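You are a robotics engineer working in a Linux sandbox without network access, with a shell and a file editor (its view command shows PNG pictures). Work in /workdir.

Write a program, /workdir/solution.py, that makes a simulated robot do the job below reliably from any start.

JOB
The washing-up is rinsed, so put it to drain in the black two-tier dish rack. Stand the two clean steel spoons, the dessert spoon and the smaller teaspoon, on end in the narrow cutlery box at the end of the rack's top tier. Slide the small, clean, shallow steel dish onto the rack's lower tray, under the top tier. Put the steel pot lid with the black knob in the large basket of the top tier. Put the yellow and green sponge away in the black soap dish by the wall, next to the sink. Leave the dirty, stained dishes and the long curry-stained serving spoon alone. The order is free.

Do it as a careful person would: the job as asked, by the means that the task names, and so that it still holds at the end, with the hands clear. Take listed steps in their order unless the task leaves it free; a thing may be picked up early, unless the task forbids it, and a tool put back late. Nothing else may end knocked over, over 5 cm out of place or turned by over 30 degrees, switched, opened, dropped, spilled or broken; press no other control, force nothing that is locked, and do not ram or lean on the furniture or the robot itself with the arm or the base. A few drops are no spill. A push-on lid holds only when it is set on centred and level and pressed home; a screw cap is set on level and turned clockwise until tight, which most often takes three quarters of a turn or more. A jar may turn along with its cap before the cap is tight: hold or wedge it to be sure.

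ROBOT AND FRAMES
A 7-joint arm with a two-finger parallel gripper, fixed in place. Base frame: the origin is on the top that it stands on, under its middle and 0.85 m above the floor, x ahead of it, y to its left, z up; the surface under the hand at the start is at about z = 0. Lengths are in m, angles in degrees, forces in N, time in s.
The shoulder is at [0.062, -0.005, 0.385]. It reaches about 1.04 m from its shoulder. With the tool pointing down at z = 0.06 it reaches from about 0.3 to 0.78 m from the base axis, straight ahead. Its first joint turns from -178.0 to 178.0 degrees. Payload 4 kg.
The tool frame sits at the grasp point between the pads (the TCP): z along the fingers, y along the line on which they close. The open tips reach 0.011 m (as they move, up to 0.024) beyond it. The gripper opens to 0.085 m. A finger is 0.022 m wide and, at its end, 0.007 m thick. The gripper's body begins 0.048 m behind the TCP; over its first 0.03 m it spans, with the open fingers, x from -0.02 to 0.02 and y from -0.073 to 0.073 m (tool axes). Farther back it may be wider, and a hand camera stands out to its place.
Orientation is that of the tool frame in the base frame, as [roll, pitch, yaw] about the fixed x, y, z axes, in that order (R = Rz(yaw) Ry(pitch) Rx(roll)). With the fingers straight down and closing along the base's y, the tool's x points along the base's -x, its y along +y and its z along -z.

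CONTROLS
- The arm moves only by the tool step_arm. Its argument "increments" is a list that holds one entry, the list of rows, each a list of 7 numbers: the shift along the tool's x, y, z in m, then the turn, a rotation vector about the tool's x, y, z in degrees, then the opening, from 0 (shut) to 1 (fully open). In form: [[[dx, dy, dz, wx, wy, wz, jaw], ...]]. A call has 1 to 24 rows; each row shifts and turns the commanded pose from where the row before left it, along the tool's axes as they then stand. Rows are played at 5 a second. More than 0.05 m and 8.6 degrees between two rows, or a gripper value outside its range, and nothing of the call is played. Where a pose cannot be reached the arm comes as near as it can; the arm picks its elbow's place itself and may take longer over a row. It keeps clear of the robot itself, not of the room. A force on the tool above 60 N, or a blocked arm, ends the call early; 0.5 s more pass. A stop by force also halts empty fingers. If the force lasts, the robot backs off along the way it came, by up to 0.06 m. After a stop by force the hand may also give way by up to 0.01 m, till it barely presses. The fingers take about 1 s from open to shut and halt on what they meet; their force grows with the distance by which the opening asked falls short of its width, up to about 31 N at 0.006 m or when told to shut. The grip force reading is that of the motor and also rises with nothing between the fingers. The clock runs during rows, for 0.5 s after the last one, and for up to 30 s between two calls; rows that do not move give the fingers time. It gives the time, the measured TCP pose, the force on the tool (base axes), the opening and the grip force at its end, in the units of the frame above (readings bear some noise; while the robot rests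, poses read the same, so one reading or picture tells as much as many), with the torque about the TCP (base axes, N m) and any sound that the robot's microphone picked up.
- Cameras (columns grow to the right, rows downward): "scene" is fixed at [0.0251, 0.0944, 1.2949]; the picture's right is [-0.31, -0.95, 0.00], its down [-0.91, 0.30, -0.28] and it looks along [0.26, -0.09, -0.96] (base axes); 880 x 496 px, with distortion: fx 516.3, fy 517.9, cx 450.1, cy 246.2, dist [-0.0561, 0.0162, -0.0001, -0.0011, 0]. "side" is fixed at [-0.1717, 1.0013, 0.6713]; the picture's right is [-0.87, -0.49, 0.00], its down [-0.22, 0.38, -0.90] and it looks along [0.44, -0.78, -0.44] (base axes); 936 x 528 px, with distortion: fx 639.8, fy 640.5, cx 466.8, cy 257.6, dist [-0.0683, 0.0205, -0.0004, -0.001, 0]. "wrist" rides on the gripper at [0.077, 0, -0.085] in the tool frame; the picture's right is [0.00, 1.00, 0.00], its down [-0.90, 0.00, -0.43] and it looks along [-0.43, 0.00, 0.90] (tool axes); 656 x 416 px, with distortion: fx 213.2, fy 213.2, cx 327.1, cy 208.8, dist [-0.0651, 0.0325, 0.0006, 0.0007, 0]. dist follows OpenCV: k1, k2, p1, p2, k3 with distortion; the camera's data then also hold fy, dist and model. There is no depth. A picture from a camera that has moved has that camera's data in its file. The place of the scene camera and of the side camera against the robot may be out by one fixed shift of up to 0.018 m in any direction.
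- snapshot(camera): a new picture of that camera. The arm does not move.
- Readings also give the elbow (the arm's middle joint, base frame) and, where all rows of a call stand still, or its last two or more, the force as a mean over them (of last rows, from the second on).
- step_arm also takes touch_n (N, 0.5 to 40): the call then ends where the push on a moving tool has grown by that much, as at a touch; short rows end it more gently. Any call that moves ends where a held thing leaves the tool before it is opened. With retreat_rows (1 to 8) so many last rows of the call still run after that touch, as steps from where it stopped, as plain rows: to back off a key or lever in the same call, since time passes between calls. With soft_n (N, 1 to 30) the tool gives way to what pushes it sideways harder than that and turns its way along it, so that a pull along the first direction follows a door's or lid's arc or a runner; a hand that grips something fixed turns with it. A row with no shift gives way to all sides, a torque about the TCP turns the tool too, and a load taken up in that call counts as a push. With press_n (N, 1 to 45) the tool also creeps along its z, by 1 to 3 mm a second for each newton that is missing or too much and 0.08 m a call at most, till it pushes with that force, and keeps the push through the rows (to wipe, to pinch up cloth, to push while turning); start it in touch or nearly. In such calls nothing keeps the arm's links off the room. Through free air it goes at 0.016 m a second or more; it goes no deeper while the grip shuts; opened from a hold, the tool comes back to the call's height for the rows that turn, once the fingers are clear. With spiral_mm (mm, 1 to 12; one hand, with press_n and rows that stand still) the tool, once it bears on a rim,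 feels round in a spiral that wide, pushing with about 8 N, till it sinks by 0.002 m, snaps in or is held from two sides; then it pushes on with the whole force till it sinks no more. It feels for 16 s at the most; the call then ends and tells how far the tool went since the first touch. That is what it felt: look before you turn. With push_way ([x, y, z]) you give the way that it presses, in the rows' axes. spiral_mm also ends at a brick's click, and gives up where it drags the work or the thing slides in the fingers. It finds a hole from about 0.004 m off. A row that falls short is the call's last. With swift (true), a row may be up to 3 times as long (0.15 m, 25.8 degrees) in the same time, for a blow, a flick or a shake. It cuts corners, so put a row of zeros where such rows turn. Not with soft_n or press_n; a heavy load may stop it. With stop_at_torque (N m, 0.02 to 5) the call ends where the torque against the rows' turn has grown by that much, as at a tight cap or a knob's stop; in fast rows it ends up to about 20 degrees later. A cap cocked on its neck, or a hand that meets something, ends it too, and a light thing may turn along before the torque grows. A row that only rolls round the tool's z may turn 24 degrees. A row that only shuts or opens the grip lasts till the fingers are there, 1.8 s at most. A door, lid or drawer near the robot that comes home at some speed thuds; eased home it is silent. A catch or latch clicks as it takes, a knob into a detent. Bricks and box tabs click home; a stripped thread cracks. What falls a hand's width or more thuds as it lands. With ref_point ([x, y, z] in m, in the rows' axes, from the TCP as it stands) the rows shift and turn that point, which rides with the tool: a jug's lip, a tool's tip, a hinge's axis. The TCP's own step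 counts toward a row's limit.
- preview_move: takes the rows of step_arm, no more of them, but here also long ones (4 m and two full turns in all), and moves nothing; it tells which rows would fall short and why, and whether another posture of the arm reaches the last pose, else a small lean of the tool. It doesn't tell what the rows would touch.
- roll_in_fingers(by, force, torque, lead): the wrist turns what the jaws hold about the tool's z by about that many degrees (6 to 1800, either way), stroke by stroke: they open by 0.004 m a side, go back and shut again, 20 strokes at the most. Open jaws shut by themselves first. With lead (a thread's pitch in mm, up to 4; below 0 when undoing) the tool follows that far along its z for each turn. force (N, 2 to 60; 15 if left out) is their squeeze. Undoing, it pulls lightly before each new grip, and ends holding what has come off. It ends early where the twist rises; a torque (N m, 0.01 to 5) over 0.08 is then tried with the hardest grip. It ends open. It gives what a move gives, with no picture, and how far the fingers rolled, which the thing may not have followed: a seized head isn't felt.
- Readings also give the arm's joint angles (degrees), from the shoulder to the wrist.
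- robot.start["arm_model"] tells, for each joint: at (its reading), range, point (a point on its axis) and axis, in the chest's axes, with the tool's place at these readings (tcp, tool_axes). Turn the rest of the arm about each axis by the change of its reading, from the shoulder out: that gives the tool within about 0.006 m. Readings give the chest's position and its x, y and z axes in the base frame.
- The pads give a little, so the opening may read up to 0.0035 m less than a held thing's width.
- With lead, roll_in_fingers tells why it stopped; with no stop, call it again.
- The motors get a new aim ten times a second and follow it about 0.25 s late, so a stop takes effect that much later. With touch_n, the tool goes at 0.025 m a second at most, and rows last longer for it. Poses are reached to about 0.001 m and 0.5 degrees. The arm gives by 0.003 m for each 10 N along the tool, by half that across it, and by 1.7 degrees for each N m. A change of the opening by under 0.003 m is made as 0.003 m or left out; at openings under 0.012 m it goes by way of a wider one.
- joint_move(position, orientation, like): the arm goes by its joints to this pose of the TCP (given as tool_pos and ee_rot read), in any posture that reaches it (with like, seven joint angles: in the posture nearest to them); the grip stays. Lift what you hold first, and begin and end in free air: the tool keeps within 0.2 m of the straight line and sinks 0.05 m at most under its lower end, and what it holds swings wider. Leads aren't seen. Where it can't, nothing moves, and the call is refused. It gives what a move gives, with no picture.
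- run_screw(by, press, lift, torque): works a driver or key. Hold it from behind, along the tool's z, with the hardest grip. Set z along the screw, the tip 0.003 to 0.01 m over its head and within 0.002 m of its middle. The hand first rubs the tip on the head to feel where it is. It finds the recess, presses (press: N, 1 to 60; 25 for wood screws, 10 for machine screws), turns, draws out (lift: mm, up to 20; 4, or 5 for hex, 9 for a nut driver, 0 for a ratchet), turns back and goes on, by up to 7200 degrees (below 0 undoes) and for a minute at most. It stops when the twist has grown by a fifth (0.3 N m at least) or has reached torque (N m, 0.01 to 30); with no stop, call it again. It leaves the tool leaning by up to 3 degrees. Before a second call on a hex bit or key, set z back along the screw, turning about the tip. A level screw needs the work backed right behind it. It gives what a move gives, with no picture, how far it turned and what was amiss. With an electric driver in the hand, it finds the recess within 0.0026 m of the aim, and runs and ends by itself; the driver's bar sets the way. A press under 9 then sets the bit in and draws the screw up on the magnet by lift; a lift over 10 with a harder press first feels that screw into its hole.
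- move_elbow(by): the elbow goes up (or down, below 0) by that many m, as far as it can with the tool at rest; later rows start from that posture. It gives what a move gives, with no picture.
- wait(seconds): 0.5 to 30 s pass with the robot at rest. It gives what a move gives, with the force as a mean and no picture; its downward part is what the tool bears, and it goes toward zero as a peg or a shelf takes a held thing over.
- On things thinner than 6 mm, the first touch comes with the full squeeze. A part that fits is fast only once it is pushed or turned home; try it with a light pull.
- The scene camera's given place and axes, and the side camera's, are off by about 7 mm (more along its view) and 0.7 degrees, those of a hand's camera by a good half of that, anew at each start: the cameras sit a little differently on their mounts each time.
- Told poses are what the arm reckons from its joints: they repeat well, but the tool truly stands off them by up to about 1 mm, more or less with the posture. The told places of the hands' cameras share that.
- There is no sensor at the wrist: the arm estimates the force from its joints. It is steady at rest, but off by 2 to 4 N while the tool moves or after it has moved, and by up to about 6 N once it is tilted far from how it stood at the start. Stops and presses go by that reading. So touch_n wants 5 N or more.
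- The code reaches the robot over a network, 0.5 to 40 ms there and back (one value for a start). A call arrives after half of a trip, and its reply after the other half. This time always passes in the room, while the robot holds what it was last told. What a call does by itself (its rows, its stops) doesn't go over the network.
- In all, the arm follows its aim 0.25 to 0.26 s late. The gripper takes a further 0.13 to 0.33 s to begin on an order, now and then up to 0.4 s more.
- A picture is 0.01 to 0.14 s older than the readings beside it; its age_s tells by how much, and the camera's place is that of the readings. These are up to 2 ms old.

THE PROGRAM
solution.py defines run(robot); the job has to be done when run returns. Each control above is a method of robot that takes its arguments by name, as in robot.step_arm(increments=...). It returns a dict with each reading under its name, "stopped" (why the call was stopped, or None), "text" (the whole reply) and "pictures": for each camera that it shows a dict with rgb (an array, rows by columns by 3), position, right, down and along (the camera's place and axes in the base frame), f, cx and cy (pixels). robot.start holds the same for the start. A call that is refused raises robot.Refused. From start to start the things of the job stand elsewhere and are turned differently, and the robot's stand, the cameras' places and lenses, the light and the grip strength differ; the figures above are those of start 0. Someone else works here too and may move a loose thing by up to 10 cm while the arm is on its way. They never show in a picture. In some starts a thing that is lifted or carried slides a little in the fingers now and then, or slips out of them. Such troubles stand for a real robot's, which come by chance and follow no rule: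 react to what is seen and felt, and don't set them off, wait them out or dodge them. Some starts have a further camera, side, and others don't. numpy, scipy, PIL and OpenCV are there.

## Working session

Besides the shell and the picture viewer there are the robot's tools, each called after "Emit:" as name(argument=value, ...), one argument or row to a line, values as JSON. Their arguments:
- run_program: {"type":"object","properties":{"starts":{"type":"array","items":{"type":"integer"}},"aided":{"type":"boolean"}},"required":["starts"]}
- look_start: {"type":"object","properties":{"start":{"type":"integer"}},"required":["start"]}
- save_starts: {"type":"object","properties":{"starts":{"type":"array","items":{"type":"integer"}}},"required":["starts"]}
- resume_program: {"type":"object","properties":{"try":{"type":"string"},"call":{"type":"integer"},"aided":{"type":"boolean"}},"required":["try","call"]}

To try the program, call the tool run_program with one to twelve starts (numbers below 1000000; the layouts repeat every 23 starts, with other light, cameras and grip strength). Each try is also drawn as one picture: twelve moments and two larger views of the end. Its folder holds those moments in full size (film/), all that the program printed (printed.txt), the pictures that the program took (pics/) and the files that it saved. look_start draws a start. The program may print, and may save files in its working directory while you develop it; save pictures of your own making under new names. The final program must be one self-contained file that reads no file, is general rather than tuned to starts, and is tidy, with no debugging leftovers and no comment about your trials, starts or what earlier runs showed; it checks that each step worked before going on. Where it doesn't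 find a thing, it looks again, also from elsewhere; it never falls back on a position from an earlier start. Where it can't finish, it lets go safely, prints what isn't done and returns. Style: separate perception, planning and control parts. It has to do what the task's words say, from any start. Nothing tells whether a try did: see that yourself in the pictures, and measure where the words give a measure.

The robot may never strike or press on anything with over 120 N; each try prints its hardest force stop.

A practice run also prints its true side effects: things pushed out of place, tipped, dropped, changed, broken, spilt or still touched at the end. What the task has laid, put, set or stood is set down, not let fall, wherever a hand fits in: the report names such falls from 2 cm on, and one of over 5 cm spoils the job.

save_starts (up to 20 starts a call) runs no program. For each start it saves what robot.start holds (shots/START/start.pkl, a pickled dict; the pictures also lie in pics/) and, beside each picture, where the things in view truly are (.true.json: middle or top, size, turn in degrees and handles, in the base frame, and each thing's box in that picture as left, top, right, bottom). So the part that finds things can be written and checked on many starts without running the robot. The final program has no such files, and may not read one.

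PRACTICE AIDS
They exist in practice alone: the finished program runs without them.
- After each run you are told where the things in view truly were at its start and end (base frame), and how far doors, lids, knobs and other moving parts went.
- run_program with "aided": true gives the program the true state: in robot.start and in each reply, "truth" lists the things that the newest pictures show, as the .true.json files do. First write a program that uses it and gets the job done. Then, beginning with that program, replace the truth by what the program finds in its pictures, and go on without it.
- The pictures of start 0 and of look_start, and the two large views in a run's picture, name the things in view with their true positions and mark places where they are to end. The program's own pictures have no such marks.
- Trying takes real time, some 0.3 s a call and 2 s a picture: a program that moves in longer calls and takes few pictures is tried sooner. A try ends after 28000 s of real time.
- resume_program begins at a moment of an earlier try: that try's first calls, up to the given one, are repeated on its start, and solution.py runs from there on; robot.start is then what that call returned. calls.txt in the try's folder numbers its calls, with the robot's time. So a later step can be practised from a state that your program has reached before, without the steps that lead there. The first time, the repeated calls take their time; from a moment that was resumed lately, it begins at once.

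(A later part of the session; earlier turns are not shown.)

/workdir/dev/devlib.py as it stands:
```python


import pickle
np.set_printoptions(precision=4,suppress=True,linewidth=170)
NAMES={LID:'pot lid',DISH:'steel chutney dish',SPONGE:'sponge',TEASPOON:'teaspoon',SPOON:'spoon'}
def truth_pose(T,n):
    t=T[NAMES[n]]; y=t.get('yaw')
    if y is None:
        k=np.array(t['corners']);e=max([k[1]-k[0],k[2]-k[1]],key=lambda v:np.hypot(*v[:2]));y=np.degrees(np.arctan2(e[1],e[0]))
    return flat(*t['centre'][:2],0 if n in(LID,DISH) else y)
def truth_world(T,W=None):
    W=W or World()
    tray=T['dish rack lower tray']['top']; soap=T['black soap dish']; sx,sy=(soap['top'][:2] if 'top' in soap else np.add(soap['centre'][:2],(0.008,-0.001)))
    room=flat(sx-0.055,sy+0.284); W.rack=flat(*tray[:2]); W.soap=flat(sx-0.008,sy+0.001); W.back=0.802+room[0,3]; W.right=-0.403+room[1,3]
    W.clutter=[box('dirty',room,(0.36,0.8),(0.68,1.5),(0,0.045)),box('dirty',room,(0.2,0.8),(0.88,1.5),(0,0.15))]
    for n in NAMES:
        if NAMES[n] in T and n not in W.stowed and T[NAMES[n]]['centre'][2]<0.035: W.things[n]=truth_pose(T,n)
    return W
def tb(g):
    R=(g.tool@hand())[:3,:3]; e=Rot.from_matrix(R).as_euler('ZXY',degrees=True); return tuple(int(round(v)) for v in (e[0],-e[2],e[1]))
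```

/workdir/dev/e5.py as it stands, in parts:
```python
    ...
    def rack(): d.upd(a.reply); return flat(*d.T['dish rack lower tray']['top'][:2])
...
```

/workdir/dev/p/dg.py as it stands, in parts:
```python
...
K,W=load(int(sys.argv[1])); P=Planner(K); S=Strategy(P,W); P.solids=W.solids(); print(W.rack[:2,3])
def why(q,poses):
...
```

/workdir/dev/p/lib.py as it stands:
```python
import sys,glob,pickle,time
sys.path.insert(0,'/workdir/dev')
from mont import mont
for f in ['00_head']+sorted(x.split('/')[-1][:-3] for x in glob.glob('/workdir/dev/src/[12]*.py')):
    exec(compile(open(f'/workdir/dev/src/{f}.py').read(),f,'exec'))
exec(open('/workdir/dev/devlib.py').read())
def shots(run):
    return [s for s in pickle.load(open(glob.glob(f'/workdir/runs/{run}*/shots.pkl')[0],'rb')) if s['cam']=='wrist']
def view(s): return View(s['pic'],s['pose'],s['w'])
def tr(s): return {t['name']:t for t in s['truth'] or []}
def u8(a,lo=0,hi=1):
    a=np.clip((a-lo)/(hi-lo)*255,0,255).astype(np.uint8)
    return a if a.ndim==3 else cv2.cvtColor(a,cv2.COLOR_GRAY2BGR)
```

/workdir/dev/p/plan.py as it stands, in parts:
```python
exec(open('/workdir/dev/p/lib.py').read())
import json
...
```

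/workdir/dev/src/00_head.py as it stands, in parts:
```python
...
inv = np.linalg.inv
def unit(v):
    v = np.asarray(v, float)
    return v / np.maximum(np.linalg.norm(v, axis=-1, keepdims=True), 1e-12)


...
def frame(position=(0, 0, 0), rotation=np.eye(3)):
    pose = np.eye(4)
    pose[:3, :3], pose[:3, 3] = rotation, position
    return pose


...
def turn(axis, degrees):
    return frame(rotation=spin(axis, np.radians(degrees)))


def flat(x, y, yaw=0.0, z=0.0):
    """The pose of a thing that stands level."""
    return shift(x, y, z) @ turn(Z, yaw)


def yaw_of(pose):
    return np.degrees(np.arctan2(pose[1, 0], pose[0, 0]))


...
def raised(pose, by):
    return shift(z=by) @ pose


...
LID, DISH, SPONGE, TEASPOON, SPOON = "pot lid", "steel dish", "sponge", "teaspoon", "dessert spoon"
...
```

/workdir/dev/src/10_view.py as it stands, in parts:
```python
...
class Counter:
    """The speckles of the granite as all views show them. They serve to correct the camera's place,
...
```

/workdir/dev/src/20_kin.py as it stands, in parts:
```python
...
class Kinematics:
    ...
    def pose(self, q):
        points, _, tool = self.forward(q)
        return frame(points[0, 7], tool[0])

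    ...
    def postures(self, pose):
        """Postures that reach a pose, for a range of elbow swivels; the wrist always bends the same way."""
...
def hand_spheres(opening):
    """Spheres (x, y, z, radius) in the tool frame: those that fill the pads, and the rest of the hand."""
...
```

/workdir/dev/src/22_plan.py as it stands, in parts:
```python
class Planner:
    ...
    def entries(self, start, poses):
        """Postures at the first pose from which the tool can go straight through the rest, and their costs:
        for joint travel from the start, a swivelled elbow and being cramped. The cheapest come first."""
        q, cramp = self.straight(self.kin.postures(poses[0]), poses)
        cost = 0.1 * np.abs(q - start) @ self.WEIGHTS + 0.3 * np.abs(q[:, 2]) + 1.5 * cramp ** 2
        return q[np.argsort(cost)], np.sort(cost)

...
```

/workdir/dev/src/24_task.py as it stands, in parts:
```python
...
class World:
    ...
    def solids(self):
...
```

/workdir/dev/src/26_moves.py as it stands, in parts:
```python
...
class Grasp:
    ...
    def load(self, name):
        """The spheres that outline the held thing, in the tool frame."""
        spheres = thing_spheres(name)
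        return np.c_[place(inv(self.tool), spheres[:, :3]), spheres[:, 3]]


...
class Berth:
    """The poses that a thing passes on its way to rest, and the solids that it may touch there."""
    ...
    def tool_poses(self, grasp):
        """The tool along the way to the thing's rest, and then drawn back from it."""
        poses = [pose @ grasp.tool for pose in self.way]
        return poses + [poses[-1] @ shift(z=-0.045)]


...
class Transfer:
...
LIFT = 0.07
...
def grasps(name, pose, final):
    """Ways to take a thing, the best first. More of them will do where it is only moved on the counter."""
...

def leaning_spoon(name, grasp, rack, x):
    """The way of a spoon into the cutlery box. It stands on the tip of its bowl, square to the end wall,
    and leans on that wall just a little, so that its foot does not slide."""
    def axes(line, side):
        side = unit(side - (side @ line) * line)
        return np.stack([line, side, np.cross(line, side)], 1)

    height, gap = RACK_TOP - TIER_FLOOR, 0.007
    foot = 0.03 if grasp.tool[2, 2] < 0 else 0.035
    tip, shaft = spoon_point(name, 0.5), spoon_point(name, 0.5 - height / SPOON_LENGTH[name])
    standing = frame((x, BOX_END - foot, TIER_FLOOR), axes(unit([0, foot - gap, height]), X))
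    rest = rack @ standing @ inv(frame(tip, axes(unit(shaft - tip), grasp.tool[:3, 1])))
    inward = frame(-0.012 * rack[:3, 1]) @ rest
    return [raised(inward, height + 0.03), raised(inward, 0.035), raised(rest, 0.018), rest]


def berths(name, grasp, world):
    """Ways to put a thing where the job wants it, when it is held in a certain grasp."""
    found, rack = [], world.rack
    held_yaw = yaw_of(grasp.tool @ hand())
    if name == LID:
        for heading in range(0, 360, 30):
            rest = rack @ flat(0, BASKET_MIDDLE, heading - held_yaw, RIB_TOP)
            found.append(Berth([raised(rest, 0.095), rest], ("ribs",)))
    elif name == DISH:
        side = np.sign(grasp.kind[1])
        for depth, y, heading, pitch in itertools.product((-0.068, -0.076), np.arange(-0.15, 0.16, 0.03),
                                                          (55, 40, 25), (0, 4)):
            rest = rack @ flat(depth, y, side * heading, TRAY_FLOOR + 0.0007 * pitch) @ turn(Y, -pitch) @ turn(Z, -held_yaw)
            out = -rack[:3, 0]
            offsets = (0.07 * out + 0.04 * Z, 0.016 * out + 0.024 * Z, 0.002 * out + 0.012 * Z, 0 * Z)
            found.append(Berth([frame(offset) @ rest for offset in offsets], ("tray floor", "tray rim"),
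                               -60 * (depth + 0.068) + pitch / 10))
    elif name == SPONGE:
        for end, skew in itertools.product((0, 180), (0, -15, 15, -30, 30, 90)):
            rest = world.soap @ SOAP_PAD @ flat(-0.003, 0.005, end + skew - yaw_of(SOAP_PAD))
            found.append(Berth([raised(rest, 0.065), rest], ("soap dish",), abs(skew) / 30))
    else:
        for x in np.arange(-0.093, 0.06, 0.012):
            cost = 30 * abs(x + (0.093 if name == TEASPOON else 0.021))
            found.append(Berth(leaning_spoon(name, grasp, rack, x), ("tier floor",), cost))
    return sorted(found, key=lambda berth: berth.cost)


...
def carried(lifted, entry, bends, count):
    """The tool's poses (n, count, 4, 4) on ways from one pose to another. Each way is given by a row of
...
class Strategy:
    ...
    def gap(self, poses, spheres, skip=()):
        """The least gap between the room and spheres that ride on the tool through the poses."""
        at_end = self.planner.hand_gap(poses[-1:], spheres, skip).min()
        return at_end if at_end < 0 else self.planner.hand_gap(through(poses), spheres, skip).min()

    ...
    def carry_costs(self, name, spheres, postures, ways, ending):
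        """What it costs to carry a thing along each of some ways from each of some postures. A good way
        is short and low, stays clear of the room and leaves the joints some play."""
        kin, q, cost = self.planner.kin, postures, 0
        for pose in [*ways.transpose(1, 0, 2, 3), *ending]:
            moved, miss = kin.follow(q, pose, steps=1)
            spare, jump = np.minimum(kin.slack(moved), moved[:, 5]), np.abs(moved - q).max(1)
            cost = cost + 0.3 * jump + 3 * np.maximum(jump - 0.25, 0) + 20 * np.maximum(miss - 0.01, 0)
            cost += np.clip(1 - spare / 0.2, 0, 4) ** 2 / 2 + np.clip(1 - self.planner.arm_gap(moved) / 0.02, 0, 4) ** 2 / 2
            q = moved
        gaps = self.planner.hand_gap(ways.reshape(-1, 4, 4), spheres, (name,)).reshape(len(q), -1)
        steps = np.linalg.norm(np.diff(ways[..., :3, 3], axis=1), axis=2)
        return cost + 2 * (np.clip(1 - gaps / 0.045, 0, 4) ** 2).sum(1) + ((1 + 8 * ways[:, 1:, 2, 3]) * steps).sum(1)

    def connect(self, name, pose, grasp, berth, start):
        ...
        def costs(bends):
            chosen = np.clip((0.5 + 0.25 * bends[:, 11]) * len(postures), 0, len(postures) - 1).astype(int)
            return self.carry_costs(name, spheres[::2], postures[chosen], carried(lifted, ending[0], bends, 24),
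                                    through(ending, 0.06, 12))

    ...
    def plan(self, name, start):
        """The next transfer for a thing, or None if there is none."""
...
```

```bash
cd /workdir; export OMP_NUM_THREADS=1 OPENBLAS_NUM_THREADS=1; python3 - <<'E'
p='dev/src/26_moves.py'; s=open(p).read()
s=s.replace("2 * (np.clip(1 - gaps / 0.045, 0, 4) ** 2).sum(1)","crowding.sum(1) + 8 * crowding.max(1)")
s=s.replace("        steps = np.linalg.norm(np.diff(ways","        crowding = np.clip(1 - gaps / 0.04, 0, 4) ** 2\n        steps = np.linalg.norm(np.diff(ways")
s=s.replace("[*ways.transpose(1, 0, 2, 3), *ending]","[*ways[:, 1::2].transpose(1, 0, 2, 3), *ending]")
s=s.replace("carried(lifted, ending[0], bends, 24)","carried(lifted, ending[0], bends, 42)")
s=s.replace("        return [raised(inward, height + 0.03),","XX").replace("    return [raised(inward, height + 0.03), raised(inward, 0.035)","    over = raised(inward, height + 0.025)\n    return [frame(0.08 * rack[:3, 1]) @ over, over, raised(inward, 0.035)")
open(p,'w').write(s)
E
(timeout 560 python3 dev/p/plan.py 0 1 2 3 4 5 12 13 14 15 16 17 > /tmp/a.txt 2>&1 & timeout 560 python3 dev/p/plan.py 6 7 8 9 10 11 18 19 20 21 22 > /tmp/b.txt 2>&1; wait); cat /tmp/a.txt /tmp/b.txt
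```

```text
0 z13,38:13p(2s) z19,17:7p@-0.068,0.00,55(3s) z8,20:12p(2s) z8,8:17pSTAGE>z22,28:9p@-0.093(5s) z19,30:2p@-0.033(2s)
1 z15,38:12p(2s) z19,17:9p@-0.068,0.03,55(2s) z24,20:15p(11s) z15,27:2p@-0.093(3s) z17,30:2p@-0.021(2s)
2 z15,38:15p(2s) z14,16:8p@-0.068,0.00,55(3s) z17,15:3pSTAGE>z17,17:4p(6s) z8,8:18pSTAGE>z20,27:9p@-0.093(4s) z20,30:3p@-0.033(2s)
3 z15,38:17p(2s) z11,16:8p@-0.068,0.00,55(3s) z12,14:6p(2s) z7,7:19pSTAGE>z17,26:9p@-0.093(5s) z8,8:19pSTAGE>z17,22:8p@-0.045(6s)
4 z13,38:17p(2s) z16,16:7p@-0.068,0.00,55(3s) z16,19:9p(2s) z17,26:11p@-0.093(2s) z8,8:17pSTAGE>z19,23:9p@-0.045(6s)
5 z14,38:13p(2s) z9,16:6p@-0.068,0.00,55(3s) z11,17:3p(2s) z16,28:2p@-0.093(2s) z8,8:19pSTAGE>z17,22:9p@-0.045(6s)
12 z13,38:16p(3s) z8,14:10p@-0.068,0.03,55(11s) z8,8:15pSTAGE>z17,18:16p(6s) z9,8:17pSTAGE>z19,22:9p@-0.093(5s) z12,27:3p@-0.021(3s)
13 z14,37:17p(3s) z10,15:9p@-0.068,0.03,55(3s) z6,7:19pSTAGE>z6,10:18p(13s) NONE(0s) z26,30:12p@-0.021(2s)
14 z15,38:19p(2s) z9,14:8p@-0.068,0.03,55(3s) z13,13:8pSTAGE>z6,11:16p(6s) z9,9:16pSTAGE>z16,24:9p@-0.093(6s) z16,21:3p@-0.021(2s)
15 z16,37:14p(3s) z18,18:9p@-0.068,0.03,55(3s) z18,21:13p(2s) z9,8:18pSTAGE>z19,28:9p@-0.093(5s) z7,7:14pSTAGE>z18,25:8p@-0.021(6s)
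16 z19,38:15p(2s) z12,18:7p@-0.068,0.03,55(3s) z6,6:19pSTAGE>z11,13:18p(27s) z16,23:2p@-0.093(4s) z17,21:3p@-0.021(2s)
17 z18,39:19p(2s) z10,16:9p@-0.068,0.03,55(3s) z7,7:19pSTAGE>z8,13:6p(6s) z8,8:16pSTAGE>z14,21:4p@-0.093(5s) NONE(5s)
6 z15,39:19p(2s) z20,18:10p@-0.068,0.03,55(6s) z8,7:19pSTAGE>z11,16:7p(9s) z17,27:15p@-0.093(2s) z7,8:12pSTAGE>z16,23:9p@-0.021(5s)
7 z12,39:13p(2s) z19,16:7p@-0.068,0.00,55(3s) z8,7:19pSTAGE>z15,16:4p(12s) z8,8:16pSTAGE>z18,28:8p@-0.093(5s) z8,8:19pSTAGE>z17,22:9p@-0.033(5s)
8 z15,37:17p(4s) z8,15:9p@-0.068,0.03,55(2s) z15,17:19p(2s) z15,23:13p@-0.093(2s) z23,31:12p@-0.021(2s)
9 z13,37:16p(2s) z14,16:9p@-0.068,0.03,55(3s) z7,7:19pSTAGE>z13,16:15p(11s) z18,26:9p@-0.093(2s) z19,27:7p@-0.021(2s)
10 z13,40:14p(2s) z9,14:7p@-0.068,0.00,55(3s) z16,19:17p(4s) z8,8:19pSTAGE>z17,27:12p@-0.093(5s) z8,8:15pSTAGE>z17,22:8p@-0.045(20s)
11 z15,39:12p(2s) z18,19:9p@-0.068,0.03,55(3s) z16,25:8p(12s) z17,23:2p@-0.093(2s) z8,7:7pSTAGE>z16,25:10p@-0.021(25s)
18 z13,38:11p(3s) z18,14:7p@-0.068,0.00,55(4s) z7,8:19pSTAGE>z21,21:2p(14s) z8,8:18pSTAGE>z18,26:8p@-0.093(5s) z8,8:5pSTAGE>z18,23:8p@-0.021(6s)
19 z17,37:16p(2s) z16,19:8p@-0.068,0.00,55(3s) z11,19:6p(2s) z9,9:19pSTAGE>z19,26:9p@-0.093(18s) z17,29:3p@-0.033(3s)
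20 z15,38:15p(2s) z11,19:6p@-0.068,0.00,55(4s) z6,7:19pSTAGE>z14,15:4p(13s) z9,9:9pSTAGE>z18,26:7p@-0.093(6s) z18,22:7p@-0.045(2s)
21 z14,37:15p(2s) z12,20:7p@-0.068,0.00,55(3s) z7,7:19pSTAGE>z12,14:5p(6s) z8,8:19pSTAGE>z19,27:9p@-0.093(19s) z17,22:3p@-0.057(2s)
22 z14,38:18p(2s) z13,16:8p@-0.068,0.00,55(3s) z8,8:19pSTAGE>z14,15:6p(7s) z8,8:19pSTAGE>z17,27:9p@-0.093(5s) z8,7:17pSTAGE>z19,24:10p@-0.045(22s)
```

```bash
cd /workdir; export OMP_NUM_THREADS=1 OPENBLAS_NUM_THREADS=1
cat > dev/p/dg5.py <<'E'
exec(open('/workdir/dev/p/dg.py').read().split("for n in (DISH")[0])
n=list(NAMES)[int(sys.argv[2])]
for m in list(NAMES)[:int(sys.argv[2])]: del W.things[m]
P.solids=W.solids(); pose=W.things[n]; print({k:(v[:2,3],round(yaw_of(v))) for k,v in W.things.items()})
for final in (True,False):
  for g in grasps(n,pose,final)[:12]:
    grip=pose@g.tool; pads,body=hand_spheres(g.opening); ps=[raised(grip,LIFT),grip]
    print(final,g.kind,round(S.gap(ps,body,(n,)),4),round(S.gap(ps,pads,(n,'counter')),4),len(P.entries(q,ps)[0]))
E
python3 dev/p/dg5.py 13 3;  timeout 200 python3 dev/p/dg4.py 17 4 | head -24
```

```text
[ 0.597 -0.188]
{'teaspoon': (array([0.489, 0.595]), -179), 'dessert spoon': (array([0.424, 0.286]), 100)}
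True (-0.32, 180, -30) -0.0033 0.0159 0
True (-0.32, 180, -20) -0.0032 0.0159 0
True (-0.32, 180, -40) -0.0073 0.0158 0
False (-0.1, 0, 0) -0.0021 0.0166 0
False (-0.1, 180, 0) -0.0021 0.0166 0
False (-0.1, 0, -15) -0.0018 0.0166 19
False (-0.1, 0, 15) -0.0025 0.0165 0
False (-0.1, 180, -15) -0.0025 0.0165 0
False (-0.1, 180, 15) -0.0018 0.0166 19
False (0.05, 0, 0) -0.0018 0.017 19
False (0.05, 180, 0) -0.0018 0.017 19
False (-0.3, 0, 0) -0.0026 0.0161 0
False (-0.3, 180, 0) -0.0026 0.0161 0
False (-0.1, 0, -30) -0.0017 0.0166 19
False (-0.1, 0, 30) -0.0027 0.0164 0
[ 0.648 -0.138]
dessert spoon [0.366 0.323] -159
  (-0.18, 180, -40) 21 -> -90 [0.56 0.18] cost 3.2  gap 0.029 57/58 OK
=> z16,25:2p@-0.093
```

```bash
cd /workdir; export OMP_NUM_THREADS=1 OPENBLAS_NUM_THREADS=1; cat > dev/p/dg6.py <<'E'
exec(open('/workdir/dev/p/dg.py').read().split("for n in (DISH")[0])
import collections
W.things={}; pose=flat(.38,.42,90)
g=grasps(TEASPOON,pose,True)[0]; W.stowed[TEASPOON]=berths(TEASPOON,g,W)[0].way[-1]; P.solids=W.solids(); n=SPOON
for g in grasps(n,pose,True):
    pads,body=hand_spheres(g.opening)
    for b in sorted(berths(n,g,W),key=lambda b:b.way[-1][0,3])[2:9]:
        e=b.tool_poses(g); Q=P.entries(q,e)[0]
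        print(g.kind[2],(inv(W.rack)@b.way[-1])[0,3].round(3),round(S.gap(e[:-1],g.load(n),(n,*b.rests_on)),3),round(S.gap(e[:-1],body,(n,)),3),round(S.gap(e,pads,(n,)),3),len(Q),np.degrees(Q[0]).round() if len(Q) else dict(collections.Counter(why(K.postures(e[0]),e)).most_common(4)))
E
python3 dev/p/dg6.py 17
```

```text
[ 0.648 -0.138]
-30 -0.069 -0.006 0.014 -0.005 0 {}
-30 -0.057 0.004 0.015 0.007 0 {}
-30 -0.045 0.004 0.02 0.019 0 {}
-30 -0.033 0.004 0.028 0.021 0 {}
-30 -0.021 0.004 0.031 0.021 0 {}
-30 -0.009 0.004 0.031 0.021 0 {}
-30 0.003 0.004 0.031 0.021 0 {}
-20 -0.069 -0.006 0.011 -0.005 0 {}
-20 -0.057 0.004 0.013 0.007 0 {}
-20 -0.045 0.004 0.018 0.019 0 {}
-20 -0.033 0.004 0.024 0.021 0 {}
-20 -0.021 0.004 0.024 0.021 0 {}
-20 -0.009 0.004 0.024 0.021 0 {}
-20 0.003 0.004 0.024 0.021 0 {}
-40 -0.069 -0.006 0.013 -0.005 0 {'q6@0/10': 2}
-40 -0.057 0.004 0.015 0.007 0 {}
-40 -0.045 0.004 0.02 0.019 0 {}
-40 -0.033 0.004 0.026 0.021 0 {}
-40 -0.021 0.004 0.019 0.021 0 {}
-40 -0.009 0.004 0.013 0.021 0 {}
-40 0.003 0.004 0.01 0.021 0 {}
```

```bash
cd /workdir; export OMP_NUM_THREADS=1 OPENBLAS_NUM_THREADS=1; python3 - <<'E'
p='dev/src/26_moves.py'; s=open(p).read()
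s=s.replace("    over = raised(inward, height + 0.025)\n    return [frame(0.08 * rack[:3, 1]) @ over, over, raised(inward, 0.035)","    return [raised(inward, height + 0.03), raised(inward, 0.035)")
s=s.replace("def leaning_spoon(name, grasp, rack, x):","def leaning_spoon(name, grasp, rack, x, twist):")
s=s.replace("axes(unit([0, foot - gap, height]), X))","axes(unit([0, foot - gap, height]), X)) @ turn(X, twist)")
s=s.replace('''        for x in np.arange(-0.093, 0.06, 0.012):
            cost = 30 * abs(x + (0.093 if name == TEASPOON else 0.021))
            found.append(Berth(leaning_spoon(name, grasp, rack, x), ("tier floor",), cost))''','''        for x, twist in itertools.product(np.arange(-0.096, 0.06, 0.012), (0, 10)):
            cost = 30 * abs(x + (0.096 if name == TEASPOON else 0.036)) + twist / 7
            found.append(Berth(leaning_spoon(name, grasp, rack, x, twist), ("tier floor",), cost))''')
open(p,'w').write(s)
E
python3 dev/p/dg6.py 17 | head -12; (timeout 560 python3 dev/p/plan.py 0 1 2 3 17 21 > /tmp/a.txt 2>&1 & timeout 560 python3 dev/p/plan.py 7 10 11 15 18 19  > /tmp/b.txt 2>&1; wait); cat /tmp/a.txt /tmp/b.txt
```

```text
[ 0.648 -0.138]
-30 -0.084 -0.01 0.016 -0.011 8 [ 58.  62.  56.  57.  24. 100.  77.]
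-30 -0.082 -0.012 0.014 -0.01 11 [ 49.  50.  18.  68.  51. 102.  61.]
-30 -0.072 -0.006 0.014 -0.005 8 [ 56.  63.  55.  53.  24. 102.  78.]
-30 -0.07 -0.006 0.01 -0.005 11 [ 48.  51.  18.  65.  51. 102.  63.]
-30 -0.06 0.004 0.015 0.007 7 [ 56.  66.  62.  50.  19. 102.  82.]
-30 -0.058 0.004 0.01 0.006 11 [ 47.  52.  17.  63.  52. 102.  64.]
-30 -0.048 0.004 0.02 0.019 6 [ 54.  67.  61.  46.  19. 103.  83.]
-20 -0.084 -0.01 0.014 -0.009 6 [62. 72. 68. 58. 20. 98. 81.]
-20 -0.082 -0.012 0.013 -0.011 10 [ 54.  55.  26.  70.  52. 101.  60.]
-20 -0.072 -0.006 0.011 -0.005 5 [60. 72. 68. 55. 20. 99. 82.]
-20 -0.07 -0.006 0.009 -0.005 10 [56. 57. 33. 68. 48. 98. 64.]
0 z13,38:13p(2s) z19,17:7p@-0.068,0.00,55(3s) z8,20:12p(2s) z8,8:17pSTAGE>z18,46:9p@-0.096(5s) z20,47:7p@-0.036(2s)
1 z15,38:12p(2s) z19,17:9p@-0.068,0.03,55(3s) z24,20:15p(11s) z9,9:19pSTAGE>z21,46:10p@-0.096(18s) z26,42:4p@-0.036(2s)
2 z15,38:15p(2s) z14,16:8p@-0.068,0.00,55(3s) z17,15:3pSTAGE>z17,17:4p(5s) z8,8:18pSTAGE>z20,46:9p@-0.096(5s) z13,49:7p@-0.036(2s)
3 z15,38:17p(2s) z11,16:8p@-0.068,0.00,55(3s) z12,14:6p(2s) z7,7:19pSTAGE>z19,46:9p@-0.096(5s) z8,8:19pSTAGE>z16,37:5p@-0.024(13s)
17 z18,39:19p(2s) z10,16:9p@-0.068,0.03,55(2s) z7,7:19pSTAGE>z8,13:6p(5s) z8,8:16pSTAGE>z20,46:7p@-0.096(5s) z21,46:5p@-0.036(2s)
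21 z14,37:15p(2s) z12,20:7p@-0.068,0.00,55(3s) z7,7:19pSTAGE>z12,14:5p(5s) z20,49:2p@-0.096(7s) z19,38:5p@-0.024(7s)
7 z12,39:13p(3s) z19,16:7p@-0.068,0.00,55(3s) z8,7:19pSTAGE>z15,16:4p(12s) z8,8:16pSTAGE>z17,45:8p@-0.096(5s) z8,8:19pSTAGE>z16,47:10p@-0.012(23s)
10 z13,40:14p(2s) z9,14:7p@-0.068,0.00,55(3s) z16,19:17p(4s) z8,8:19pSTAGE>z21,47:13p@-0.096(5s) z8,8:15pSTAGE>z16,37:5p@-0.024(27s)
11 z15,39:12p(2s) z18,19:9p@-0.068,0.03,55(3s) z16,25:8p(10s) z18,51:3p@-0.096(2s) z14,42:3p@-0.036(2s)
15 z16,37:14p(2s) z18,18:9p@-0.068,0.03,55(3s) z18,21:13p(2s) z9,8:18pSTAGE>z19,46:9p@-0.096(5s) z7,7:14pSTAGE>z23,47:8p@-0.036(5s)
18 z13,38:11p(2s) z18,14:7p@-0.068,0.00,55(3s) z7,8:19pSTAGE>z21,21:2p(12s) z8,8:18pSTAGE>z17,45:8p@-0.096(5s) z8,8:5pSTAGE>z17,48:9p@-0.024(12s)
19 z17,37:16p(2s) z16,19:8p@-0.068,0.00,55(3s) z11,19:6p(2s) z9,9:19pSTAGE>z21,46:9p@-0.096(17s) z15,47:8p@-0.036(2s)
```

```bash
cd /workdir
cat dev/mont.py; cat > dev/p/k.py <<'E'
exec(open('/workdir/dev/p/lib.py').read())
S=shots('023_start4'); print([(i,s['tag']) for i,s in enumerate(S)])
sel=[s for s in S if 'spoon' in s['tag'] and s['tag'].split()[0] in('at','held','down','after')][-8:]
ims=[cv2.cvtColor(np.asarray(s['pic']['rgb'],np.uint8),cv2.COLOR_RGB2BGR) for s in sel]
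for im,s in zip(ims,sel): cv2.putText(im,s['tag'],(5,20),0,.7,(0,0,255),2)
im=np.vstack([np.hstack(ims[:4]),np.hstack(ims[4:])]); cv2.imwrite('/tmp/m.png',cv2.resize(im,None,fx=.72,fy=.72,interpolation=cv2.INTER_AREA))
E
python3 dev/p/k.py
```

```text
import sys,cv2,numpy as np
def mont(files,out,cols=2,scale=1.0,labels=None):
    ims=[cv2.imread(f) if isinstance(f,str) else f for f in files]
    ims=[cv2.resize(i,None,fx=scale,fy=scale,interpolation=cv2.INTER_AREA if scale<1 else cv2.INTER_CUBIC) for i in ims]
    H=max(i.shape[0] for i in ims);W=max(i.shape[1] for i in ims)
    rows=(len(ims)+cols-1)//cols
    M=np.zeros((rows*H,cols*W,3),np.uint8)
    for k,i in enumerate(ims):
        r,c=divmod(k,cols); M[r*H:r*H+i.shape[0],c*W:c*W+i.shape[1]]=i
        if labels: cv2.putText(M,str(labels[k]),(c*W+4,r*H+16),0,0.55,(0,255,255),2)
    cv2.imwrite(out,M)
if __name__=='__main__':
    mont(sys.argv[4:],sys.argv[1],int(sys.argv[2]),float(sys.argv[3]))
[(0, 'rack'), (1, 'rack'), (2, 'soap'), (3, 'soap'), (4, 'counter'), (5, 'counter'), (6, 'counter'), (7, 'counter'), (8, 'counter'), (9, 'counter'), (10, 'counter'), (11, 'counter'), (12, 'hover pot lid'), (13, 'at pot lid'), (14, 'held pot lid'), (15, 'above pot lid'), (16, 'down pot lid'), (17, 'after pot lid'), (18, 'hover steel dish'), (19, 'at steel dish'), (20, 'held steel dish'), (21, 'above steel dish'), (22, 'down steel dish'), (23, 'after steel dish'), (24, 'hover sponge'), (25, 'at sponge'), (26, 'held sponge'), (27, 'above sponge'), (28, 'down sponge'), (29, 'after sponge'), (30, 'hover teaspoon'), (31, 'at teaspoon'), (32, 'held teaspoon'), (33, 'above teaspoon'), (34, 'down teaspoon'), (35, 'after teaspoon'), (36, 'hover dessert spoon'), (37, 'at dessert spoon'), (38, 'held dessert spoon'), (39, 'above dessert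 spoon'), (40, 'down dessert spoon'), (41, 'after dessert spoon'), (42, 'hover dessert spoon'), (43, 'at dessert spoon'), (44, 'held dessert spoon'), (45, 'above dessert spoon'), (46, 'down dessert spoon'), (47, 'after dessert spoon'), (48, 'end'), (49, 'end')]
```

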